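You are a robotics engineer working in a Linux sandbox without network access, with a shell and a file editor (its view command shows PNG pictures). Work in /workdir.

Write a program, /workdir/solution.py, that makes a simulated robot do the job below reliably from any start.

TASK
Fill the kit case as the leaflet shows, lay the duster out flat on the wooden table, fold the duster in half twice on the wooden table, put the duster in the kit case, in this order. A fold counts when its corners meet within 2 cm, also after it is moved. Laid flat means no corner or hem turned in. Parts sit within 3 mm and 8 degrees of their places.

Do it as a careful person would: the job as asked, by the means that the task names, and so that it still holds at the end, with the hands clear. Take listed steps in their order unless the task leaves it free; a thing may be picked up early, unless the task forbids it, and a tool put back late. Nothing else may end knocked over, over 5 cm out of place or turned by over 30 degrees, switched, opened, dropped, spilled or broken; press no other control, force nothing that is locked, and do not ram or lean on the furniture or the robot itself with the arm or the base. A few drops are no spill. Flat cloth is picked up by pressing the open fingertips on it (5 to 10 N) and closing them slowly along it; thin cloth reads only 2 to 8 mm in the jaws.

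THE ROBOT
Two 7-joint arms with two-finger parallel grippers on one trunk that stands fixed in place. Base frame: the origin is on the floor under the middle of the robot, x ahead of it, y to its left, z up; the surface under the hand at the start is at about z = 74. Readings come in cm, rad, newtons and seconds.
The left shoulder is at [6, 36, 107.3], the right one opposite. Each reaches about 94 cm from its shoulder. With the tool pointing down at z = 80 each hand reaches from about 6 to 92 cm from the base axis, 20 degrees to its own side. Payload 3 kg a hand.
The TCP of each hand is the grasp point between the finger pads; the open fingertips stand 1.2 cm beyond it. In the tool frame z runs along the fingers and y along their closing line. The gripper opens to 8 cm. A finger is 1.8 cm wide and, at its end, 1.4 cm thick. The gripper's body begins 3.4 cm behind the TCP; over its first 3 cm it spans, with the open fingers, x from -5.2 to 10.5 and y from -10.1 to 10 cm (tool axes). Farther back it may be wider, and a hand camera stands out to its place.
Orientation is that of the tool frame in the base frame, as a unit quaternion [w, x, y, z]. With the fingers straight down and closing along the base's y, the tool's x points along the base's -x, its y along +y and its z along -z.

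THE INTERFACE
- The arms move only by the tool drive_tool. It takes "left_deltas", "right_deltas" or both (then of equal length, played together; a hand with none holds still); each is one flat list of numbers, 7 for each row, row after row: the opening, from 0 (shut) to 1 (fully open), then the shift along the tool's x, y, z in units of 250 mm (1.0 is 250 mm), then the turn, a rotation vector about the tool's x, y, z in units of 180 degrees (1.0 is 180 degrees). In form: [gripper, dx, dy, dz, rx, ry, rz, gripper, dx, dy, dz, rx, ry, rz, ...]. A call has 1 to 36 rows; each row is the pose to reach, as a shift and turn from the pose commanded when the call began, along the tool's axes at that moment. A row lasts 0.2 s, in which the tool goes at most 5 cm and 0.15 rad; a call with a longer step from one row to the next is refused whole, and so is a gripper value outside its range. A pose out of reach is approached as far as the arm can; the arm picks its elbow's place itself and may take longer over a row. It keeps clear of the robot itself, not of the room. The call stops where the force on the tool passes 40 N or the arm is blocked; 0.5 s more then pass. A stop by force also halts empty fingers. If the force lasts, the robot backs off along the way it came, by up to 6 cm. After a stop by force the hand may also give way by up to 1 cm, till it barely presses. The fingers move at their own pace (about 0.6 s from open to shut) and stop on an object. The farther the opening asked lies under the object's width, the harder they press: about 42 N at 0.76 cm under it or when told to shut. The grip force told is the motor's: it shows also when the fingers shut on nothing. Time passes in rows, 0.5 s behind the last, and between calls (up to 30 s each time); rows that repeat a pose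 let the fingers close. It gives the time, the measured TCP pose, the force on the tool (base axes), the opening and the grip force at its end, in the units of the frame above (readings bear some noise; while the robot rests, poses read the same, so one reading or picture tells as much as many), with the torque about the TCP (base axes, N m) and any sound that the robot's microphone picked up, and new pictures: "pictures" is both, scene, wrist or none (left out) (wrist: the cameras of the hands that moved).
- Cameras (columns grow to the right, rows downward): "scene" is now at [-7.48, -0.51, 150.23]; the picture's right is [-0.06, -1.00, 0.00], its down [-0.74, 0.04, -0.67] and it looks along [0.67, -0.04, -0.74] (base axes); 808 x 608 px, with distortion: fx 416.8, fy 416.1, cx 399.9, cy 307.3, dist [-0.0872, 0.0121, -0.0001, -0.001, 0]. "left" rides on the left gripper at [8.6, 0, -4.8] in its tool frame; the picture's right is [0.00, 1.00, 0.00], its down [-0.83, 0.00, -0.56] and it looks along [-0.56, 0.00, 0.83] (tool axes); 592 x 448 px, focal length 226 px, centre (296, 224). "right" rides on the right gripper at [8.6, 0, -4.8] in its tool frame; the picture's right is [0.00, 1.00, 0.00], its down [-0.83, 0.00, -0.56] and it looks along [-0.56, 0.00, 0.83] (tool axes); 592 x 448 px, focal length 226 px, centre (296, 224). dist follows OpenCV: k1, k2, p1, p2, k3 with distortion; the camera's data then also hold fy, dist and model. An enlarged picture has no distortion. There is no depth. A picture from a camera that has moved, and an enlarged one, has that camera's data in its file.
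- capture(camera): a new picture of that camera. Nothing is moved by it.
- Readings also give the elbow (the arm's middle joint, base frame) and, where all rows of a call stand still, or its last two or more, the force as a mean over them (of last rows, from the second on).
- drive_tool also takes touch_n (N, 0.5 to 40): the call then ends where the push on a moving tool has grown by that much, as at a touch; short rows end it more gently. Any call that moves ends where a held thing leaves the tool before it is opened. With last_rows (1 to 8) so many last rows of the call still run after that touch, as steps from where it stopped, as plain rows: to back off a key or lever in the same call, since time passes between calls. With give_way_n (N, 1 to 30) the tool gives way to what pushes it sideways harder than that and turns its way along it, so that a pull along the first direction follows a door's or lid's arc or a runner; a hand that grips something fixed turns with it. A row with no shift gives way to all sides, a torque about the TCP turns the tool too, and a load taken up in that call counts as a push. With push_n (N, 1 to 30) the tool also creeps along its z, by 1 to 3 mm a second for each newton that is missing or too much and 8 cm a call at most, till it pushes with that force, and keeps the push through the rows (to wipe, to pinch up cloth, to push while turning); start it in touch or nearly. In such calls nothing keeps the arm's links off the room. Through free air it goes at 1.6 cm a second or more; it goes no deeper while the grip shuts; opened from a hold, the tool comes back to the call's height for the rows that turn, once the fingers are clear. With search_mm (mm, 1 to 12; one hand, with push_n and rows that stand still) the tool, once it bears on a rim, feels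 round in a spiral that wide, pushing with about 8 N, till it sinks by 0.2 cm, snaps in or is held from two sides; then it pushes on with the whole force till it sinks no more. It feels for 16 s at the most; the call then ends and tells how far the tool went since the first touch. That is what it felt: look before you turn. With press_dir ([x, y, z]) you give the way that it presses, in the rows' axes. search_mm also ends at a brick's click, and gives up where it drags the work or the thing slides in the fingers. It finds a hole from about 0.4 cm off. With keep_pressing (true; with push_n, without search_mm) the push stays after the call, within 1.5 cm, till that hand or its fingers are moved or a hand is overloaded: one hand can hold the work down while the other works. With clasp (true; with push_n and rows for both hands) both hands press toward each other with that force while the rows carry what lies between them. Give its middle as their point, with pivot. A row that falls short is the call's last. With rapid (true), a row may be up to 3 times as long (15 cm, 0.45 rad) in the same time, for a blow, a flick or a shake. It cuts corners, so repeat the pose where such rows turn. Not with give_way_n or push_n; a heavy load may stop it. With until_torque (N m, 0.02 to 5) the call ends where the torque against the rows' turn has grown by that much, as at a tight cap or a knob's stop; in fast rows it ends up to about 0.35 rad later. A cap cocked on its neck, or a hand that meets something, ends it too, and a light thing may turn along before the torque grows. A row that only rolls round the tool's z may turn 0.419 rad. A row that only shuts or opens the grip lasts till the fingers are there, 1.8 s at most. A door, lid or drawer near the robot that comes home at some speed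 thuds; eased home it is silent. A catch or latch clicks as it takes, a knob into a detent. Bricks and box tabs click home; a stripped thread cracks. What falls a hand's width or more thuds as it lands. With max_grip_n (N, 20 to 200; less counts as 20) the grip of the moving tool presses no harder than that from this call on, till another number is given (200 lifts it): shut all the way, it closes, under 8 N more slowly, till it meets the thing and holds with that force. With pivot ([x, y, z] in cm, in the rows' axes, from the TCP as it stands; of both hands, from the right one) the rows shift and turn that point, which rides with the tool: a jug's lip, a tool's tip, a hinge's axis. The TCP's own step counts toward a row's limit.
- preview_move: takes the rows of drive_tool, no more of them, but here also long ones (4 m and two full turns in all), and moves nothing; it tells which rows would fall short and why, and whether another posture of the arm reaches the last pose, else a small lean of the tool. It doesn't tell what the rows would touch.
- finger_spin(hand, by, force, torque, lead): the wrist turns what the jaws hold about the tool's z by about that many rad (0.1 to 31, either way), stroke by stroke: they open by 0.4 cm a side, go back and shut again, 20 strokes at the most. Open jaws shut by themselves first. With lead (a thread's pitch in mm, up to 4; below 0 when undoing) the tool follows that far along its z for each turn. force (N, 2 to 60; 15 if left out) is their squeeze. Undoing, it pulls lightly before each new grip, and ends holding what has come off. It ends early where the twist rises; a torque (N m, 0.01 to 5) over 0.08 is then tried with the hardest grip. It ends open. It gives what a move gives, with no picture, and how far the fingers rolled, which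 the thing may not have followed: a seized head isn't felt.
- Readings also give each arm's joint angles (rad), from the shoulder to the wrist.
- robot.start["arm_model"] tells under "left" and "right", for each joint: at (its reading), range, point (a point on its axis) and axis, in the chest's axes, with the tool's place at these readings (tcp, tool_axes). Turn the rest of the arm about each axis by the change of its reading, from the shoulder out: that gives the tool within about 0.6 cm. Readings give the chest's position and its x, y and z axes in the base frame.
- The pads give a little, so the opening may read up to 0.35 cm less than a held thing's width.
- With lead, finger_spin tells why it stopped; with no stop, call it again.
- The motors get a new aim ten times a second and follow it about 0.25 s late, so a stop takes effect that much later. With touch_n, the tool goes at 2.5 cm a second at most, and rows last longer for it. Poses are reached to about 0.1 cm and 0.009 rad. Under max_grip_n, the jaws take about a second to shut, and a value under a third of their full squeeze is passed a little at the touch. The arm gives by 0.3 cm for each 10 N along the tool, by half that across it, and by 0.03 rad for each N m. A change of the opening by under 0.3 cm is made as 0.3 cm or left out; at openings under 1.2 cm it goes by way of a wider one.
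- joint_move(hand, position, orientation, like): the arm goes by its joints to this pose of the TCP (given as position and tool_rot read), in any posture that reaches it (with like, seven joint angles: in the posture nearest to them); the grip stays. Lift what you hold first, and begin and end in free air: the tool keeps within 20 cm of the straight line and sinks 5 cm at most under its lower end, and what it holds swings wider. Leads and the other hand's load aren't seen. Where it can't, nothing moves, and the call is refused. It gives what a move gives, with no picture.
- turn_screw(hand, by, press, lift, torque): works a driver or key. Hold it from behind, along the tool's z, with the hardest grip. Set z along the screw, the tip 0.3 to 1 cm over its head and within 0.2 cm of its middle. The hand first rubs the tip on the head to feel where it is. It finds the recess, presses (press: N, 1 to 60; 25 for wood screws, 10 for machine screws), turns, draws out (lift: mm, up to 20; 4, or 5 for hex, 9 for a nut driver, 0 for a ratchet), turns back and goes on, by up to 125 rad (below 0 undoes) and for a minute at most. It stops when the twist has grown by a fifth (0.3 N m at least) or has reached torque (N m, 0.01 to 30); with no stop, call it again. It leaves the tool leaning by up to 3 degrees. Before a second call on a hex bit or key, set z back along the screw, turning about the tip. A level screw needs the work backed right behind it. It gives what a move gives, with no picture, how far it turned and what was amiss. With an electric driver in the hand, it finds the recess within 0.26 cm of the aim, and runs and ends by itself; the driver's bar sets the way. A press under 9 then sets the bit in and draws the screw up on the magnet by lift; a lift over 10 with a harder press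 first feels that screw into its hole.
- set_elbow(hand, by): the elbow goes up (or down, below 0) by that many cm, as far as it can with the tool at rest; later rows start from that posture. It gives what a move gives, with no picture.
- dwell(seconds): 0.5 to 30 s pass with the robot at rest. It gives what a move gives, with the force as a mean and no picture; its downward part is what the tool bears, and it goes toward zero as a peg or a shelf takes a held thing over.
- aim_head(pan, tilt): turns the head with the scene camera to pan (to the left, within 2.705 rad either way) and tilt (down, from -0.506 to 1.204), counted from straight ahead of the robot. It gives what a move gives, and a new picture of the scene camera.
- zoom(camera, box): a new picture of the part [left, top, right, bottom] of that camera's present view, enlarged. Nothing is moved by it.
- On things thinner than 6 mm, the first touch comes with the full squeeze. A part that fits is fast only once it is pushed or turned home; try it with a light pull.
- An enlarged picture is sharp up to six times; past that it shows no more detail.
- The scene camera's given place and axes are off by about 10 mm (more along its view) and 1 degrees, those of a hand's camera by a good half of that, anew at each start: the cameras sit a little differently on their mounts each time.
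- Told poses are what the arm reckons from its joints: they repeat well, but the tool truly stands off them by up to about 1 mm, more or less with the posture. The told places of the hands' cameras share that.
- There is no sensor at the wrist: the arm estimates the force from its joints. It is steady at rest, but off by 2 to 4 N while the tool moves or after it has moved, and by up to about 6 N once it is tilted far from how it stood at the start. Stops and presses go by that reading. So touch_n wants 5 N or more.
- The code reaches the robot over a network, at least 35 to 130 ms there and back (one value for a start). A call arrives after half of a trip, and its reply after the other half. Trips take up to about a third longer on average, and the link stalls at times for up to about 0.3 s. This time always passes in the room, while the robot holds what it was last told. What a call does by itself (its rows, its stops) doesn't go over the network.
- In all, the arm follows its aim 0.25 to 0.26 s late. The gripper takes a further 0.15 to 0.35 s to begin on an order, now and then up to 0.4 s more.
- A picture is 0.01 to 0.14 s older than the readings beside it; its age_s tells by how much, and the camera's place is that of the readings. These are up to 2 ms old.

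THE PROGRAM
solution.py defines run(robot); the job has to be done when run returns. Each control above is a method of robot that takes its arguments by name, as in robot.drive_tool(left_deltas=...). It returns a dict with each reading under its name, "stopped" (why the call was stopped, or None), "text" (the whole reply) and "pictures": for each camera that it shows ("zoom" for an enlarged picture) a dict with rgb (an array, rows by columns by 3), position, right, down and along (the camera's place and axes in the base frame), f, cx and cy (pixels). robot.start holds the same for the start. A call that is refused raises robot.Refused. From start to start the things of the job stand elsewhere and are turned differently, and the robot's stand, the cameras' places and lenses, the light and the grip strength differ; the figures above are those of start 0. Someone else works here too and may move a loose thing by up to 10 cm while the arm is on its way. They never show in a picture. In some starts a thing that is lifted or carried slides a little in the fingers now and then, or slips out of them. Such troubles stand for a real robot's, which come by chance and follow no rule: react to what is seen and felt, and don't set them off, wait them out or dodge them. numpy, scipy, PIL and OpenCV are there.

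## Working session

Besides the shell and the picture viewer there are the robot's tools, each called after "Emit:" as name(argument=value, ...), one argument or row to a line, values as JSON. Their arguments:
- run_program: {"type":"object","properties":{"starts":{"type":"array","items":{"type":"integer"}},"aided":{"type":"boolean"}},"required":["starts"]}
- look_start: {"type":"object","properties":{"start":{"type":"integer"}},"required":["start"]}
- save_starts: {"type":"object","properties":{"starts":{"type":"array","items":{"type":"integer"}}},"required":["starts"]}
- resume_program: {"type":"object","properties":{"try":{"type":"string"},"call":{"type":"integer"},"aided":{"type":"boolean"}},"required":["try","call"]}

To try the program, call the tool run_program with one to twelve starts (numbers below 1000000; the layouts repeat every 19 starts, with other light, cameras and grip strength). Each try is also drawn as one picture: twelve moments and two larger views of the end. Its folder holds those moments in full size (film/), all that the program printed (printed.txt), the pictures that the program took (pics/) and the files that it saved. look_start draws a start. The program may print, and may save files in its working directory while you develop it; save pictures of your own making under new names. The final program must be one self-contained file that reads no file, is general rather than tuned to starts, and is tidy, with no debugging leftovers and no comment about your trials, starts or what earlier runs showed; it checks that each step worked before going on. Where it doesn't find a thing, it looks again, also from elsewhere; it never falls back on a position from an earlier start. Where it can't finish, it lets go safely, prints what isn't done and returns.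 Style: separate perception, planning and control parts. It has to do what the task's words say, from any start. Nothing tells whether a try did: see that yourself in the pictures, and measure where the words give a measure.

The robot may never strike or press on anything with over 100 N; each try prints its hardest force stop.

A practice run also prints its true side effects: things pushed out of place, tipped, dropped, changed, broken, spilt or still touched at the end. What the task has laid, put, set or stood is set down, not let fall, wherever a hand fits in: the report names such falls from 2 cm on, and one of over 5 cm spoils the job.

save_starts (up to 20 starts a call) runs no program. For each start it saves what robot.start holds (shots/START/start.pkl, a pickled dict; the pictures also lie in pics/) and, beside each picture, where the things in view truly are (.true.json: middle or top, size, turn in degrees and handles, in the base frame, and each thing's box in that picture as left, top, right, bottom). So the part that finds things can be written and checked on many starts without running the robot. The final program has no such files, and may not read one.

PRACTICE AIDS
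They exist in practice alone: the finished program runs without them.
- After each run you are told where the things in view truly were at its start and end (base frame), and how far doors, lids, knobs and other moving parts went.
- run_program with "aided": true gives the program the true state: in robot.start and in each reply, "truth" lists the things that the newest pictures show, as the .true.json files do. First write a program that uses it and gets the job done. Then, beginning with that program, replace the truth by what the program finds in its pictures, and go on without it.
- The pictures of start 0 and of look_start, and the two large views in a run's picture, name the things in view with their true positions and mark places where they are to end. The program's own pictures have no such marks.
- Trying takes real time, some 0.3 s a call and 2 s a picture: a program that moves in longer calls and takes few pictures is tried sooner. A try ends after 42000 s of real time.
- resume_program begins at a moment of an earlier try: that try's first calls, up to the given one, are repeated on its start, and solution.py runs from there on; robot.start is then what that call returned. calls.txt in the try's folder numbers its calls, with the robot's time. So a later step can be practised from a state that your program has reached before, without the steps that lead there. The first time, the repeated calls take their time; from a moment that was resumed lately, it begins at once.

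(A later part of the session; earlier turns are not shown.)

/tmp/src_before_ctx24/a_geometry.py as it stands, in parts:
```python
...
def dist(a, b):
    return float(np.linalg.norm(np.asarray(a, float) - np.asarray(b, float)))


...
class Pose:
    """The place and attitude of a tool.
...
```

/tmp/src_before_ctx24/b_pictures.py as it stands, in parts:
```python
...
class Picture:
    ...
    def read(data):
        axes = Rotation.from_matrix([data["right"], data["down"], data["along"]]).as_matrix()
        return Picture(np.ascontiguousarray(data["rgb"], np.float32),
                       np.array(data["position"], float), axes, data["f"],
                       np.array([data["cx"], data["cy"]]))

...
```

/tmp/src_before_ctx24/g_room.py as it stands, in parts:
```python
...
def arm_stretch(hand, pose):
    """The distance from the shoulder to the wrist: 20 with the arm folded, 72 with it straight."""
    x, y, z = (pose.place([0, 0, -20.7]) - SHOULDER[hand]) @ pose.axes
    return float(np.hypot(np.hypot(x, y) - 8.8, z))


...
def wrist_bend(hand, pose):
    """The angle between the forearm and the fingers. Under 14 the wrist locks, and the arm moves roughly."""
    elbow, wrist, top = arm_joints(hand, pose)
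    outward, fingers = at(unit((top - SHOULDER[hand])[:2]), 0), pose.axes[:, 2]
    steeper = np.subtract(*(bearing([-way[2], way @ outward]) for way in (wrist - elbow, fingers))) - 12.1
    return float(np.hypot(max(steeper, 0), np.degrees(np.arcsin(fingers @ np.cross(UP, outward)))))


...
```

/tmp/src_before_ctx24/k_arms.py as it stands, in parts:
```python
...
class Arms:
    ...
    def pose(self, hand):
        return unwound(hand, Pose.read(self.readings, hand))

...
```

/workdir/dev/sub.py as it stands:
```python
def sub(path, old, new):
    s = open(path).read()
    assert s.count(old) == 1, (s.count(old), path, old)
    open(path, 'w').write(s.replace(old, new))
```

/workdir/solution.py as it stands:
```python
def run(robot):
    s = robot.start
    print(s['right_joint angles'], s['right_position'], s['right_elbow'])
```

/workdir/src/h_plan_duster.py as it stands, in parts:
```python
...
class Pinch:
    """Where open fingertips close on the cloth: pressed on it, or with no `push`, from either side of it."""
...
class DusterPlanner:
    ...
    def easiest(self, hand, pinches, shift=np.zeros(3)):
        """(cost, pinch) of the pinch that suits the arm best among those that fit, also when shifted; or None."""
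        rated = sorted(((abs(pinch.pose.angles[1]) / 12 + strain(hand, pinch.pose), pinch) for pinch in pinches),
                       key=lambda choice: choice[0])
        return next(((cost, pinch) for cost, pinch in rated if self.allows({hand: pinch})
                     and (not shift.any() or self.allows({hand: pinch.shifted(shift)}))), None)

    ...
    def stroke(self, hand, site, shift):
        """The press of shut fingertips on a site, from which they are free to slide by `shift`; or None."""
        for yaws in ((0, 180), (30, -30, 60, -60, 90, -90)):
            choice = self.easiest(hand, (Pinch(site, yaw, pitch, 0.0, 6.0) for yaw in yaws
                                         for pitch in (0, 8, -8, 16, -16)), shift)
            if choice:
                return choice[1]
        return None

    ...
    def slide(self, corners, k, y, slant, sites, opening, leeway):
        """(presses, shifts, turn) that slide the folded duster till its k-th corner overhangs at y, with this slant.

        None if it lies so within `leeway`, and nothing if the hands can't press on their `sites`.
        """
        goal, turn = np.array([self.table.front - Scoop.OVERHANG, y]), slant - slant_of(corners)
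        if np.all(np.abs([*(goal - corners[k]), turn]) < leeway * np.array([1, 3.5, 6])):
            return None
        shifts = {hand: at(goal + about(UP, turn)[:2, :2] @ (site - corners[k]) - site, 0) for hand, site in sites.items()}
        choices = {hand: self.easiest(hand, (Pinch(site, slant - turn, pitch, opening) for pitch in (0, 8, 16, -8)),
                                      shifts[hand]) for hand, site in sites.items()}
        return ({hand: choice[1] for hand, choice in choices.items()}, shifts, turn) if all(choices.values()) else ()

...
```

```bash
cd /workdir && cat > dev/t_spike.py <<'EOF'
import sys,glob,re,collections
exec(''.join(open(f).read() for f in sorted(glob.glob('src/*.py'))))
rows=[]
for run in sys.argv[1:]:
  for d in sorted(glob.glob(f'runs/{run}_start*/log.txt')):
    for l in open(d):
        if "'push_n'" not in l or 'search' in l: continue
        stop=re.search(r'STOP in row \d+ \((\w)\w+ hand\): the force on the tool passed its limit at (\d+)',l)
        kind='knead' if 'max_grip' in l else 'stroke'
        for h,p,a,w in re.findall(r' ([lr]) \[([^\]]*)\] a=\[([^\]]*)\] F=\[[^\]]*\] w=([\d.]+)',l):
            hand='left' if h=='l' else 'right'; pose=Pose([float(v) for v in p.split()],*[float(v) for v in a.split()])
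            if pose.position[2]>77: continue
            rows.append((kind,wrist_bend(hand,pose),arm_stretch(hand,pose),int(stop.group(2)) if stop and stop.group(1)==h else 0,pose.angles[1], dist(pose.position[:2],SHOULDER[hand][:2])))
for kind in ('stroke','knead'):
    R=[r for r in rows if r[0]==kind]
    for name,k,edges in (('bend',1,(0,12,15,17,19,22,26,32,90)),('stretch',2,(0,26,29,32,35,40,50,90)),('radius',5,(0,30,34,38,42,46,50,90))):
        print(kind,name,' '.join(f"{lo}-{hi}:{sum(r[3]>0 for r in R if lo<=r[k]<hi)}/{sum(1 for r in R if lo<=r[k]<hi)}" for lo,hi in zip(edges,edges[1:])))
print([(r[0][0],round(r[1]),round(r[2]),r[3],int(r[4]),round(r[5])) for r in rows if r[3]])
EOF
python3 dev/t_spike.py 077 081 082; sed -n 286,302p src/h_plan_duster.py
```

```text
stroke bend 0-12:0/12 12-15:0/49 15-17:3/63 17-19:8/63 19-22:15/133 22-26:22/160 26-32:0/110 32-90:0/175
stroke stretch 0-26:0/6 26-29:9/18 29-32:18/82 32-35:15/79 35-40:6/116 40-50:0/157 50-90:0/307
stroke radius 0-30:7/19 30-34:16/62 34-38:19/77 38-42:6/100 42-46:0/45 46-50:0/92 50-90:0/370
knead bend 0-12:0/0 12-15:1/29 15-17:0/41 17-19:0/54 19-22:3/66 22-26:3/110 26-32:0/84 32-90:0/122
knead stretch 0-26:0/0 26-29:0/3 29-32:0/10 32-35:3/27 35-40:3/82 40-50:1/192 50-90:0/192
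knead radius 0-30:0/2 30-34:0/6 34-38:3/24 38-42:2/62 42-46:1/47 46-50:1/57 50-90:0/308
[('s', 26, 36, 51, 16, 39), ('s', 23, 33, 59, 16, 36), ('s', 25, 35, 46, 16, 38), ('s', 25, 35, 51, 16, 37), ('k', 20, 33, 51, 12, 36), ('s', 25, 36, 62, -16, 38), ('s', 24, 34, 52, 16, 37), ('s', 17, 27, 55, 16, 29), ('s', 24, 35, 56, 16, 37), ('s', 24, 35, 58, 16, 38), ('s', 25, 36, 56, 16, 39), ('s', 23, 33, 68, 16, 36), ('k', 26, 37, 50, -16, 40), ('k', 23, 37, 40, 12, 41), ('s', 16, 34, 47, 8, 39), ('k', 20, 33, 43, 12, 36), ('k', 24, 39, 40, 12, 42), ('s', 23, 32, 48, 16, 34), ('s', 23, 32, 50, 16, 34), ('s', 23, 32, 62, 16, 34), ('s', 22, 32, 46, 16, 34), ('s', 22, 31, 48, 16, 33), ('s', 23, 32, 52, 16, 34), ('s', 25, 35, 59, 16, 37), ('k', 20, 34, 40, 12, 36), ('s', 19, 28, 53, 16, 30), ('s', 21, 31, 52, -16, 34), ('s', 20, 29, 65, 16, 31), ('s', 20, 29, 49, 16, 31), ('s', 18, 28, 63, 16, 30), ('s', 18, 28, 63, 16, 30), ('s', 21, 31, 56, 16, 33), ('s', 21, 31, 47, 16, 34), ('s', 21, 32, 49, 16, 34), ('s', 21, 31, 68, 16, 33), ('s', 21, 31, 74, -16, 33), ('s', 19, 29, 57, -16, 32), ('s', 20, 30, 59, 16, 32), ('s', 19, 29, 60, 16, 31), ('k', 13, 41, 40, 0, 48), ('s', 25, 35, 62, 16, 37), ('s', 24, 33, 54, 16, 35), ('s', 16, 35, 46, 8, 41), ('s', 24, 34, 62, 16, 37), ('s', 25, 35, 59, 16, 38), ('s', 17, 26, 51, 16, 28), ('s', 20, 31, 69, -16, 35), ('s', 18, 28, 55, 16, 30), ('s', 18, 27, 52, 16, 29), ('s', 21, 32, 53, -16, 35), ('s', 21, 32, 59, -16, 34), ('s', 21, 31, 61, 16, 33), ('s', 21, 31, 62, 16, 33), ('s', 23, 34, 51, -16, 37), ('s', 18, 28, 57, -16, 31)]
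    def allows(self, pinches):
        """Whether the hands fit at these pinches, with their fingertips on the table."""
        step = poses_of(pinches)
        if any(hand in step and dist(step[hand].position, pose.position) < 2
               and dist(step[hand].axes, pose.axes) < 0.15 for hand, pose in self.refused):
            return False
        return (all(self.table.holds(pinch.fingertips(), -0.3).all()
                    and is_free(self.obstacles, {hand: pinch.pose}, pinch.opening)
                    for hand, pinch in pinches.items())
                and (len(step) < 2 or min(arms_gap({hand: pose.raised_to(z) for hand, pose in step.items()})
                                          for z in (PINCH_Z, 90)) > 0.6))

    def easiest(self, hand, pinches, shift=np.zeros(3)):
        """(cost, pinch) of the pinch that suits the arm best among those that fit, also when shifted; or None."""
        rated = sorted(((abs(pinch.pose.angles[1]) / 12 + strain(hand, pinch.pose), pinch) for pinch in pinches),
                       key=lambda choice: choice[0])
        return next(((cost, pinch) for cost, pinch in rated if self.allows({hand: pinch})
```

```bash
cd /workdir && cat >> dev/t_spike.py <<'EOF'
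print()
for kind in ('stroke','knead'):
  for lo,hi in ((0,34),(34,38),(38,42),(42,46),(46,99)):
    R=[r for r in rows if r[0]==kind and lo<=r[5]<hi]; C=collections.defaultdict(lambda:[0,0,[]])
    for r in R: k=int(round(abs(r[4])/4)*4); C[k][0]+=r[3]>0; C[k][1]+=1; C[k][2].append(r[1])
    print(kind,lo,hi,{k:f"{v[0]}/{v[1]} b{np.mean(v[2]):.0f}" for k,v in sorted(C.items())})
EOF
python3 dev/t_spike.py 077 081 082 | tail -n 10; grep -B3 -A2 "#373 " runs/082_start243/log.txt | cut -c1-330
```

```text
stroke 0 34 {8: '0/1 b10', 16: '23/80 b20'}
stroke 34 38 {8: '0/13 b12', 16: '19/64 b23'}
stroke 38 42 {8: '2/89 b17', 16: '4/11 b27'}
stroke 42 46 {0: '0/3 b10', 8: '0/42 b21'}
stroke 46 99 {0: '0/371 b30', 8: '0/80 b28', 16: '0/11 b30'}
knead 0 34 {12: '0/5 b15', 24: '0/3 b26'}
knead 34 38 {12: '3/23 b19', 16: '0/1 b21'}
knead 38 42 {12: '1/51 b22', 16: '1/11 b25'}
knead 42 46 {8: '0/7 b18', 12: '1/32 b24', 16: '0/8 b30'}
knead 46 99 {0: '1/285 b27', 8: '0/9 b20', 12: '0/34 b33', 16: '0/22 b39', 24: '0/15 b28'}
   #370 t=686.8 set_elbow right 6 
   #371 t=687.5 r1  l [29.31 20.43 78.49] a=[ 0 16  0] F=[ 0 -1  1] w=0.0 e=0 | r [26.72 -8.16 78.46] a=[180 -16   0] F=[-1 -1  0] w=0.0 e=8 
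   #372 t=688.5 r2  l [29.34 20.46 76.03] a=[ 0 16  0] F=[ 0 -1  0] w=0.0 e=1 | r [26.7  -8.15 75.99] a=[-180  -16    0] F=[-2  0  0] w=0.0 e=10 
   #373 t=690.2 r10 {'push_n': 6.0, 'press_dir': [-0.0010878899702748968, 0.0022553078936866492, 0.9621827406496379]} l [29.24 20.48 75.64] a=[ 0 16  0] F=[1 1 0] w=0.0 e=1 | r [26.52 -8.07 75.63] a=[-180  -16    0] F=[0 0 0] w=0.0 e=10 STOP in row 6 (right hand): the force on the tool passed its limit at 69 N (the readings are 
   #374 t=691.4 r3  l [29.22 20.48 80.94] a=[ 0 16  0] F=[-1 -2 -2] w=0.0 e=-1 | r [26.51 -8.07 80.9 ] a=[-180  -16    0] F=[ 0  0 -2] w=0.0 e=6 
   #376 t=697.3 r26  l [58.04 18.55 80.9 ] a=[0 0 0] F=[ 0 -1  0] w=0.0 e=1 | r [ 55.79 -10.75  81.07] a=[0 0 0] F=[-1 -1  0] w=0.0 e=20 
```

```bash
cd /workdir && python3 - <<'EOF'
exec(open('dev/sub.py').read())
sub('src/h_plan_duster.py', '''        """The press of shut fingertips on a site, from which they are free to slide by `shift`; or None."""
        for yaws in ((0, 180), (30, -30, 60, -60, 90, -90)):
            choice = self.easiest(hand, (Pinch(site, yaw, pitch, 0.0, 6.0) for yaw in yaws
                                         for pitch in (0, 8, -8, 16, -16)), shift)
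''', '''        """The press of shut fingertips on a site, from which they are free to slide by `shift`; or None.

        They stand as upright as they can, since near the shoulder a leaning hand judders on the table.
        """
        for pitches, yaws in itertools.product(((0, 8, -8), (16, -16)), ((0, 180), (30, -30, 60, -60, 90, -90))):
            choice = self.easiest(hand, (Pinch(site, yaw, pitch, 0.0, 6.0) for yaw in yaws for pitch in pitches), shift)
''')
sub('src/h_plan_duster.py', '''(Pinch(site, slant - turn, pitch, opening) for pitch in (0, 8, 16, -8)),''', '''(Pinch(site, slant - turn, pitch, opening) for pitch in (0, 8, -8)),''')
EOF
cat > /tmp/s2.py <<'EOF'
import glob,re,collections
C=collections.Counter()
for d in sorted(glob.glob('runs/08[12]_start*/log.txt')):
    tag=''
    for l in open(d):
        if l.startswith('LOOK'): tag=l.split()[2]
        if "'push_n': 7.0" in l and 'max_grip' not in l:
            for h,p,a in re.findall(r' ([lr]) \[([^\]]*)\] a=\[([^\]]*)\]',l):
                C[tag,h,round(abs(float(a.split()[1]))/8)*8,'STOP' in l]+=1
print(sorted(C.items()))
EOF
python3 /tmp/s2.py
```

```text
[(('fold2', 'l', 0, False), 5), (('fold2', 'l', 8, False), 13), (('fold2', 'l', 16, False), 1), (('fold2', 'r', 0, False), 9), (('fold2', 'r', 8, False), 10), (('stow', 'l', 0, False), 4), (('stow', 'l', 8, False), 8)]
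```

```bash
cd /workdir; ls; ls src dev | head -150; wc -l src/*.py; cat dev/build.sh; cat dev/full.py
```

```text
__pycache__
dev
log.txt
old
pics
runs
shots
solution.py
src
start0
v
dev:
base.py
brief.py
build.sh
c1.py
c10.py
c11.py
c12.py
c13.py
c14.py
c15.py
c16.py
c17.py
c18.py
c19.py
c2.py
c20.py
c21.py
c22.py
c23.py
c24.py
c25.py
c26.py
c27.py
c28.py
c3.py
c30.py
c31.py
c4.py
c5.py
c6.py
c7.py
c8.py
c9.py
cam.py
cl.py
counter
crop.py
d1.py
d2.py
d3.py
d4.py
d4lab.py
d5.py
d6.py
e1.py
e2.py
e3.py
e4.py
e5.py
e6.py
f1.py
f2.py
f2b.py
f3.py
find_held.py
full.py
g1.py
k1.py
k2.py
k3.py
kfail.py
kit.py
kitdata.py
kseq.py
lab.py
last.sh
layouts.pkl
lays.py
meet.py
mk.py
mksheets.py
mont.py
mounts.pkl
p1.py
pairs.py
pick.py
pinchstat.py
r.py
r1.py
r2.py
r3.py
r4.py
r5.py
r6.py
r7.py
rel.sh
resume.py
s1.py
scenes.py
seq.py
setup_now.py
setups.py
sheets.pkl
shots.py
signed.py
spy.py
strip.py
sub.py
t_away.py
t_bias.py
t_brush.py
t_cal.py
t_cl.py
t_cl2.py
t_cl3.py
t_cl4.py
t_cl5.py
t_clean.py
t_corner.py
t_defect.py
t_f1.py
t_f1b.py
t_f2.py
t_fold1.py
t_fold2.py
t_folds.py
t_hem2.py
t_hem3.py
t_hem4.py
t_hem5.py
t_hem6.py
t_hemfit.py
t_k1.py
t_k10.py
t_k11.py
t_k12.py
t_k2.py
t_k3.py
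t_k4.py
t_k5.py
t_k6.py
t_k7.py
t_k8.py
t_k9.py
t_kit.py
t_land.py
t_layout.py
t_lays.py
t_lie.py
t_low.py
t_marks.py
t_multi.py
t_none.py
t_off.py
t_p0.py
t_p1.py
t_p2.py
t_pairs.py
t_ph.py
   110 src/a_geometry.py
   120 src/b_pictures.py
   171 src/c_case.py
    83 src/d_table.py
   148 src/e_sheet.py
   213 src/f_parts.py
   205 src/g_room.py
   538 src/h_plan_duster.py
   212 src/i_plan_kit.py
   180 src/k_arms.py
   136 src/m_place.py
   228 src/n_kit.py
   428 src/p_duster.py
    13 src/z_run.py
  2785 total
#!/bin/bash
# build.sh tail.py... : the program's parts plus the harness and an experiment
cd /workdir; cat src/*.py dev/spy.py "$@" > solution.py; python3 -m py_compile solution.py && wc -l solution.py
LIMIT = 1550
class Trial(Logged):
    def look(s, z=TABLE_Z + 0.2):
        if s.arms.readings['time'] > LIMIT and not s.tag.startswith(('fold', 'stow')): raise Unfinished('time')
        return super().look(z)
    def is_stowed(s):
        s.tag = 'stowed'; ok = super().is_stowed(); log('STOWED', ok, s.arms.readings['time']); return ok and not AGAIN
AGAIN = True
real_run = run
KitWork, DusterWork, Workplace = LoggedKit, Trial, LoggedPlace
def run(robot):
    robot = Spy(robot)
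    try: real_run(robot); log('END', robot.time)
    except Exception: log(traceback.format_exc()); print('crashed')
    if SHOTS and any(l.startswith(('TAKE False', 'INSERT False', 'ASIDE', 'PLAN None')) for l in open('log.txt')): keep('shots', dict(shots=SHOTS))
```

```bash
cd /workdir; cat src/*.py > solution.py; python3 -m py_compile solution.py && echo ok; cat src/a_geometry.py src/b_pictures.py src/c_case.py src/d_table.py
```

```text
ok
"""Fill the cleaning kit, lay the duster flat, fold it twice and put it in the case.

Lengths are in cm, angles in degrees, and places in the robot's base frame.
The file has four parts: geometry, perception, planning and control.
"""
import contextlib
import copy
import itertools

import cv2
import numpy as np
from scipy import ndimage, optimize, spatial
from scipy.spatial.transform import Rotation

# =====================================================================================
# Geometry
# =====================================================================================

TABLE_Z = 74.0
FINGERTIP = 1.2                      # the fingertips' reach beyond the TCP
HANDS = ("left", "right")
SIDE = {"left": 1.0, "right": -1.0}
UP = np.array([0.0, 0.0, 1.0])


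def unit(v):
    v = np.asarray(v, float)
    return v / max(np.linalg.norm(v), 1e-9)


def dist(a, b):
    return float(np.linalg.norm(np.asarray(a, float) - np.asarray(b, float)))


def at(point, z):
    """The point with the same x and y at height z."""
    return np.array([point[0], point[1], z], float)


def bearing(v):
    return float(np.degrees(np.arctan2(v[1], v[0])))


def heading(angle):
    return np.array([np.cos(np.radians(angle)), np.sin(np.radians(angle))])


def perp(v):
    return np.array([-v[1], v[0]], float)


def wrap(angle, period=360.0):
    return (angle + period / 2) % period - period / 2


def about(axis, angle):
    return Rotation.from_rotvec(unit(axis) * np.radians(angle)).as_matrix()


def turn_between(a, b):
    return Rotation.from_matrix(a.T @ b).as_rotvec()


def continued(before, turn):
    """The rotation vector `turn`, told the long way round if that goes on from `before`."""
    return min(turn, turn - 2 * np.pi * unit(turn), key=lambda other: dist(other, before))


class Pose:
    """The place and attitude of a tool.

    With no pitch and roll the fingers point down and the hand's camera looks toward the
    bearing `yaw`; the fingers close across that bearing. A positive pitch leans the hand
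    away from its camera's side, and roll leans it along its closing line.
    """
    DOWN = np.diag([-1.0, 1.0, -1.0])

    def __init__(self, position, yaw=0.0, pitch=0.0, roll=0.0):
        self.position = np.array(position, float)
        self.angles = np.array([yaw, pitch, roll], float)
        self.yaw = float(yaw)
        self.axes = Rotation.from_euler("ZYX", self.angles, degrees=True).as_matrix() @ self.DOWN

    @staticmethod
    def from_axes(position, axes):
        return Pose(position, *Rotation.from_matrix(axes @ Pose.DOWN).as_euler("ZYX", degrees=True))

    @staticmethod
    def read(reply, hand):
        w, x, y, z = reply[hand + "_tool_rot"]
        return Pose.from_axes(reply[hand + "_position"], Rotation.from_quat([x, y, z, w]).as_matrix())

    def moved_to(self, position):
        return Pose(position, *self.angles)

    def shifted(self, shift):
        return self.moved_to(self.position + shift)

    def raised_to(self, z):
        return self.moved_to(at(self.position, z))

    def turned(self, axis, angle):
        return Pose.from_axes(self.position, about(axis, angle) @ self.axes)

    def toward(self, other, share):
        return Pose(self.position + (other.position - self.position) * share,
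                    *(self.angles + (other.angles - self.angles) * share))

    def place(self, local):
        return self.position + np.asarray(local, float) @ self.axes.T


# =====================================================================================
# Perception
# =====================================================================================

class Picture:
    """A picture free of distortion, with the place and axes of its camera."""

    def __init__(self, rgb, position, axes, f, centre):
        self.rgb, self.position, self.axes, self.f, self.centre = rgb, position, axes, f, centre

    @staticmethod
    def read(data):
        axes = Rotation.from_matrix([data["right"], data["down"], data["along"]]).as_matrix()
        return Picture(np.ascontiguousarray(data["rgb"], np.float32),
                       np.array(data["position"], float), axes, data["f"],
                       np.array([data["cx"], data["cy"]]))

    def remounted(self, mount):
        """The same picture from a camera shifted (cm) and turned (rad) along its own axes."""
        return Picture(self.rgb, self.position + mount[:3] @ self.axes,
                       Rotation.from_rotvec(mount[3:6]).as_matrix() @ self.axes,
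                       self.f, self.centre)

    def tinted(self, gains):
        return Picture(self.rgb * np.float32(gains), self.position, self.axes, self.f, self.centre)

    def above_fingers(self):
        """The part of a hand's whole picture that its fingers leave free."""
        return Picture(self.rgb[:int(0.645 * len(self.rgb))], self.position, self.axes, self.f, self.centre)

    def painted(self, things, colour):
        """The picture with convex things, given by points, painted over."""
        rgb = self.rgb.copy()
        for points in things:
            cv2.fillConvexPoly(rgb, cv2.convexHull(np.int32(self.project(points))), colour.tolist())
        return Picture(rgb, self.position, self.axes, self.f, self.centre)

    @property
    def size(self):
        return np.array(self.rgb.shape[1::-1])

    def project(self, points):
        seen = (np.asarray(points, float) - self.position) @ self.axes.T
        return self.f * seen[..., :2] / np.maximum(seen[..., 2:], 1e-2) + self.centre

    def rays(self, pixels):
        flat = (np.asarray(pixels, float) - self.centre) / self.f
        return np.concatenate([flat, np.ones_like(flat[..., :1])], -1) @ self.axes

    def on_level(self, pixels, z):
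        rays = self.rays(pixels)
        return self.position + rays * (z - self.position[2]) / np.minimum(rays[..., 2:], -1e-6)

    def shows(self, pixels, margin=1.0):
        return np.all((pixels > margin) & (pixels < self.size - margin), axis=-1)

    def sample(self, pixels, image=None):
        where = np.float32(pixels - 0.5)
        return cv2.remap(self.rgb if image is None else image, where[..., 0], where[..., 1],
                         cv2.INTER_LINEAR)

    def box_round(self, points, margin=6):
        pixels = self.project(points)
        low = np.clip(pixels.min(0) - margin, 0, self.size - 16)
        high = np.clip(pixels.max(0) + margin, low + 16, self.size)
        return [int(v) for v in (*low, *high)]


class Plan:
    """A level plane as seen from straight above: rows run along x, columns along y."""

    def __init__(self, picture, low, high, z, cell):
        self.low, self.cell = np.array(low, float), cell
        x, y = np.meshgrid(np.arange(low[0], high[0], cell), np.arange(low[1], high[1], cell),
                           indexing="ij")
        self.places = np.stack([x, y], -1)
        pixels = picture.project(np.stack([x, y, np.full_like(x, z)], -1))
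        self.seen = picture.shows(pixels)
        self.rgb = picture.sample(pixels)


def trace_edges(picture, image, points, normals, reach, signed=True):
    """Finds a model's edges in `image`, within `reach` cm along their normals.

    With `signed`, only steps that rise along the normal count. Returns for each point the
    pixel of the edge, the direction across it, the pixels per cm and the step's strength.
    """
    start = picture.project(points)
    along = (picture.project(points + normals * 0.01) - start) / 0.01
    scale = np.linalg.norm(along, axis=1)
    offsets = np.linspace(-reach, reach, 41)
    pixels = start[:, None] + along[:, None] * offsets[None, :, None]
    profile = picture.sample(pixels, image).reshape(len(points), len(offsets), -1)
    blur = np.clip(0.7 / (np.median(scale) * (offsets[1] - offsets[0])), 0.7, 6)
    slope = ndimage.gaussian_filter1d(profile, blur, axis=1, order=1, mode="nearest") * blur
    slope = np.maximum(slope[..., 0], 0) if signed else np.linalg.norm(slope, axis=2)
    best = np.argmax(slope * (1 - 0.4 * (offsets / reach) ** 2), axis=1).clip(1, len(offsets) - 2)
    before, peak, after = (slope[np.arange(len(points)), best + k] for k in (-1, 0, 1))
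    between = np.clip(0.5 * (after - before) / np.maximum(2 * peak - before - after, 1e-6), -1, 1)
    found = offsets[best] + between * (offsets[1] - offsets[0])
    strength = peak * picture.shows(pixels).all(1) * (np.abs(found) < 0.9 * reach)
    return start + along * found[:, None], along / scale[:, None], scale, strength


def brightness(rgb):
    return rgb.mean(-1)


def blueness(rgb):
    return (rgb[..., 2] - rgb[..., 0]) / (rgb[..., 2] + rgb[..., 0] + 20)


def largest_patch(mask, weight=None):
    labels, count = ndimage.label(mask)
    if count == 0:
        return mask
    sizes = ndimage.sum(mask if weight is None else weight, labels, np.arange(1, count + 1))
    return labels == 1 + np.argmax(sizes)


# The kit case, measured from its middle: x runs from the tray to the rack of sockets.
RACK_Z = TABLE_Z + 4.0
SOCKET_Z = TABLE_Z + 1.4
CASE_HALF = np.array([15.0, 10.8])
RIM_Z = TABLE_Z + 2.6
TRAY_MIDDLE = np.array([-4.3, 0.0])
TRAY_HALF = np.array([10.2, 10.3])
TRAY_Z = TABLE_Z + 0.4
ROW_X = 11.23
HOLES = {"bottle": (8.2, 1.65), "tube": (4.1, 1.25), "tin": (-0.3, 1.95), "brush": (-4.5, 1.0)}
SLOT = (np.array([ROW_X, -8.4]), np.array([2.95, 0.9]))
LABEL = (np.array([7.38, 0.0]), np.array([0.66, 4.5]))
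RACK_LOW, RACK_HIGH = np.array([6.23, -10.4]), np.array([14.5, 10.4])


class Case:
    def __init__(self, x, y, yaw):
        self.middle, self.yaw = np.array([x, y]), yaw

    def place(self, local, z=RACK_Z):
        local = np.asarray(local, float)[..., :2]
        flat = self.middle + local @ about(UP, self.yaw)[:2, :2].T
        return np.concatenate([flat, np.full_like(flat[..., :1], z)], -1)

    def local(self, points):
        return (np.asarray(points, float)[..., :2] - self.middle) @ about(UP, self.yaw)[:2, :2]

    def socket(self, name, z=RACK_Z):
        return self.place([ROW_X, HOLES[name][0]] if name in HOLES else SLOT[0], z)

    def floor(self, place):
        """The height of what lies under a place."""
        local = self.local(place)
        return TABLE_Z if np.any(np.abs(local) > CASE_HALF) else TRAY_Z if local[0] < RACK_LOW[0] else RACK_Z

    def rack_corners(self):
        return self.place(list(itertools.product(*zip(RACK_LOW, RACK_HIGH))))

    def dark_things(self):
        """The corners of the walls, of the rack's face and of the sockets."""
        (x, y), ring = CASE_HALF, np.array([heading(angle) for angle in range(0, 360, 30)])
        square = np.array(list(itertools.product((-1, 1), repeat=2)))
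        walls = [((side * x, 0), (0.5, y)) for side in (-1, 1)] + [((0, side * y), (x, 0.5)) for side in (-1, 1)]
        return ([np.vstack([self.place(middle + square * half, z) for z in (TABLE_Z, RIM_Z)]) for middle, half in walls]
                + [np.vstack([self.place(RACK_LOW * [1, side], z) for z in (TRAY_Z, RACK_Z) for side in (-1, 1)])]
                + [self.place([ROW_X, y] + ring * (radius + 0.2)) for y, radius in HOLES.values()]
                + [self.place(SLOT[0] + square * (SLOT[1] + 0.2))])

    def edges(self, names):
        """Points on the edges of the named sockets, the label and the rack; normals point to the bright side."""
        points, normals = [], []
        ring = np.array([heading(a) for a in range(0, 360, 10)])
        for name in names:
            if name in HOLES:
                points.append([ROW_X, HOLES[name][0]] + HOLES[name][1] * ring)
                normals.append(ring)
        for (middle, half), sign in [(LABEL, -1)] + [(SLOT, 1)] * ("cartridge" in names):
            for normal in (heading(a) for a in range(0, 360, 90)):
                spread = np.linspace(-0.8, 0.8, 10)[:, None] * perp(normal)
                points.append(middle + (normal + spread) * half)
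                normals.append(np.tile(sign * normal, (10, 1)))
        points.append(np.linspace((RACK_LOW[0], -9.0), (RACK_LOW[0], 9.0), 20))
        normals.append(np.tile([1.0, 0.0], (20, 1)))
        return self.place(np.vstack(points)), Case(0, 0, self.yaw).place(np.vstack(normals), 0)


ALL_SOCKETS = (*HOLES, "cartridge")


def match_model(plan, image, model, low, high, yaws):
    """The case at which a model of its area from `low` to `high` best matches an image, and the match."""
    best, cell = (-1.0, None), plan.cell
    for yaw in yaws:
        frame = Case(0, 0, yaw)
        corners = frame.place(list(itertools.product(*zip(low, high))))[:, :2]
        origin = corners.min(0)
        spans = (np.arange(a, b, cell) for a, b in zip(origin, corners.max(0)))
        local = frame.local(np.stack(np.meshgrid(*spans, indexing="ij"), -1))
        inside = np.all((local > low) & (local < high), axis=-1)
        scores = cv2.matchTemplate(np.float32(image), np.float32(model(local)), cv2.TM_CCOEFF_NORMED,
                                   mask=np.float32(inside))
        scores[~np.isfinite(scores) | (scores > 1)] = 0
        if scores.max() > best[0]:
            shift = np.array(np.unravel_index(scores.argmax(), scores.shape)) * cell
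            best = (float(scores.max()), Case(*(plan.low + shift - origin), yaw))
    return best[1], best[0]


def rack_shades(local):
    shades = np.full(local.shape[:2], 0.5)
    for y, radius in HOLES.values():
        shades[np.linalg.norm(local - [ROW_X, y], axis=-1) < radius] = 0.15
    for (middle, half), shade in ((SLOT, 0.15), (LABEL, 0.7)):
        shades[np.all(np.abs(local - middle) < half, axis=-1)] = shade
    return shades


def match_rack(picture, low, high, cell, yaws):
    """The case whose empty rack best matches the picture between `low` and `high`, and the match."""
    plan = Plan(picture, low, high, RACK_Z, cell)
    return match_model(plan, brightness(plan.rgb), rack_shades, RACK_LOW, RACK_HIGH, yaws)


def match_outline(picture, case):
    """The case near the given one whose grey outline best stands out from the wood, and the match."""
    plan = Plan(picture, case.middle - 32, case.middle + 32, RIM_Z, 0.2)
    grey = np.where(plan.seen, np.clip(blueness(plan.rgb), -0.25, -0.05), -0.15)
    return match_model(plan, grey, lambda local: np.all(np.abs(local) < CASE_HALF, axis=-1),
                       -CASE_HALF - 1.5, CASE_HALF + 1.5, case.yaw + np.arange(-30, 31, 2))


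def edge_misfit(picture, points, traced):
    """How far (cm) the model's points lie from the edges traced for them."""
    pixels, across, scale, strength = traced
    misfit = ((picture.project(points) - pixels) * across).sum(1) / scale
    return misfit[strength > 0.25 * np.percentile(strength, 70)]


def trace_rack(picture, guess):
    """The edges of the empty rack in a picture whose camera is only roughly known."""
    corners = guess.rack_corners()[:, :2]
    case, score = match_rack(picture, corners.min(0) - 4, corners.max(0) + 4, 0.12, [guess.yaw])
    if score < 0.6:
        return None
    points, normals = case.edges(ALL_SOCKETS)
    grey, mount = brightness(picture.rgb), np.zeros(6)
    for reach in (0.6, 0.3, 0.2):
        traced = trace_edges(picture.remounted(mount), grey, points, normals, reach)
        mount = optimize.least_squares(
            lambda m: np.r_[edge_misfit(picture.remounted(m), points, traced) / 0.02,
                            m / [3, 3, 3, 0.1, 0.1, 0.1]], mount, loss="soft_l1").x
    return traced


def calibrate(views, guess, fixed=False):
    """The camera's mount and the case's place from (picture, traced edges) of several poses.

    With `fixed`, the case is known to stand at `guess`. Also returns the typical misfit in cm.
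    """
    start = np.array([*guess.middle, guess.yaw])
    leeway = np.r_[[0.5] * 3, [0.012] * 3, [0.01] * 3 if fixed else [5.0] * 3]

    def misfits(q):
        points = Case(*(start + q[6:])).edges(ALL_SOCKETS)[0]
        return np.concatenate([edge_misfit(picture.remounted(q[:6]), points, traced)
                               for picture, traced in views])

    q = optimize.least_squares(lambda q: np.r_[misfits(q) / 0.1, q / leeway], np.zeros(9),
                               loss="soft_l1", x_scale=leeway).x
    return q[:6], Case(*(start + q[6:])), float(np.median(np.abs(misfits(q))))


def refine_case(picture, case, empty):
    """The case moved so that its rack with the sockets that are `empty` fits the picture, or None."""
    grey, leeway = brightness(picture.rgb), np.array([1.0, 1.0, 1.0])
    for reach in (0.6, 0.3, 0.15):
        traced = trace_edges(picture, grey, *case.edges(empty), reach)
        if np.count_nonzero(traced[3]) < 25:
            return None

        def moved(q):
            turned = Case(*case.middle, case.yaw + q[2])
            return Case(*(case.middle + q[:2] + (case.socket("tin") - turned.socket("tin"))[:2]), turned.yaw)

        fit = optimize.least_squares(
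            lambda q: np.r_[edge_misfit(picture, moved(q).edges(empty)[0], traced) / (reach / 7), q / leeway],
            np.zeros(3), loss="cauchy")
        case = moved(fit.x)
    return case if np.median(np.abs(fit.fun)) < 2.5 else None


LEAFLET_WIDTH, LEAFLET_HEIGHT, LEAFLET_DEPTH, LEAFLET_LEAN = 42.0, 26.5, 19.5, 27.0
WOOD = np.float32([160, 125, 85])    # the table's colour, to which pictures are balanced


def hues(rgb):
    """Colour without brightness."""
    return np.log((rgb[..., [0, 2]] + 4) / (rgb[..., [1]] + 4))


def wood_gains(picture):
    """The gains that give the table in this picture its standard colour."""
    rgb = cv2.blur(picture.rgb, (5, 5))[::3, ::3].reshape(-1, 3)
    hue = hues(rgb)
    brown = (hue[:, 0] > 0.1) & (hue[:, 0] < 0.5) & (hue[:, 1] < -0.18) & (hue[:, 1] > -0.8)
    return WOOD / np.median(rgb[brown], axis=0) if brown.sum() > 200 else np.ones(3)


def is_wood(rgb):
    return np.all(np.abs(hues(rgb) - hues(WOOD)) < [0.11, 0.2], axis=-1) & (brightness(rgb) > 55)


class Table:
    """The edges of the table top, and the foot of the leaflet that stands on it."""

    def __init__(self, pictures):
        plans = [Plan(picture, (10, -100), (130, 80), TABLE_Z, 0.3) for picture in pictures]
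        wood = np.any([is_wood(plan.rgb) & plan.seen for plan in plans], axis=0)
        wood = ndimage.binary_opening(wood, iterations=3)
        wood &= largest_patch(ndimage.binary_dilation(wood, iterations=10))
        places = plans[0].places
        rows, columns = (np.flatnonzero(wood.sum(axis) > 40) for axis in (1, 0))
        self.found = len(rows) > 100 and len(columns) > 300
        if not self.found:
            return
        self.front = places[int(np.percentile(wood[:, columns].argmax(0), 60)), 0, 0]
        self.back = places[rows[-1], 0, 0]
        self.left = places[0, columns[-1], 1]
        inside = columns[0] + 5      # the wood goes on into the wall's shade, where only its tint tells it
        tint = np.min([blueness(plan.rgb) * plan.seen for plan in plans], axis=0)[wood[:, inside], :inside]
        wall = np.percentile(tint, 35, axis=0) > 0.65 * blueness(WOOD)
        self.right = places[0, np.flatnonzero(wall).max(initial=0), 1] + plans[0].cell / 2
        paper = sum(plan.seen * (brightness(plan.rgb) > 135) * (np.abs(hues(plan.rgb)[..., 1]) < 0.17)
                    for plan in plans) / np.maximum(sum(plan.seen * 1.0 for plan in plans), 1)
        self.leaflet, match = self.match_leaflet(plans[0], paper * self.holds(places, 1.0))
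        self.found = match > 0.3

    def holds(self, points, margin=0.0):
        low, high = np.array([self.front, self.right]), np.array([self.back, self.left])
        return np.all((points[..., :2] > low + margin) & (points[..., :2] < high - margin), axis=-1)

    @staticmethod
    def match_leaflet(plan, paper):
        """The right and left end of the straight edge at which the paper begins, and the match."""
        best = (0.0, None)
        x, y = np.meshgrid(*[np.arange(-24, 24.1, plan.cell)] * 2, indexing="ij")
        for slant in np.arange(-30, 31, 1.5):
            back = heading(slant)
            behind, along = x * back[0] + y * back[1], np.abs(y * back[0] - x * back[1])
            strip = (behind > 0) & (behind < 2) & (along < LEAFLET_WIDTH / 2)
            before = (behind < 0) & (behind > -2) & (along < LEAFLET_WIDTH / 2)
            kernel = np.float32(strip / strip.sum() - before / before.sum())
            scores = cv2.filter2D(np.float32(paper), -1, kernel, borderType=cv2.BORDER_CONSTANT)
            if scores.max() > best[0]:
                middle = plan.places[np.unravel_index(scores.argmax(), scores.shape)] - 0.5 * back
                best = (scores.max(), middle + np.outer([-0.5, 0.5], perp(back)) * LEAFLET_WIDTH)
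        return best[1], best[0]

    def hidden(self, eye, places, z):
        """Whether the leaflet, or the table under it, is what is seen from `eye` toward places at height z."""
        right, left = self.leaflet
        back = -perp(unit(left - right))
        corners = [at(end + back * depth, TABLE_Z + up) for end in (right, left) for depth, up in (
            (0, 0), (LEAFLET_DEPTH, 0), (LEAFLET_HEIGHT * np.tan(np.radians(LEAFLET_LEAN)), LEAFLET_HEIGHT))]
        shadow = [(eye + (corner - eye) * (eye[2] - z) / max(eye[2] - corner[2], 1.0))[:2] for corner in corners]
        faces = spatial.ConvexHull(shadow).equations
        return np.all(places @ faces[:, :2].T + faces[:, 2] < 0, axis=-1)

    def clear_to(self, right, left):
        """How far back the table is bare of the leaflet between these two values of y."""
        foot = np.linspace(*self.leaflet, 43)
        return min([self.back, *foot[(foot[:, 1] > right) & (foot[:, 1] < left), 0]])
```

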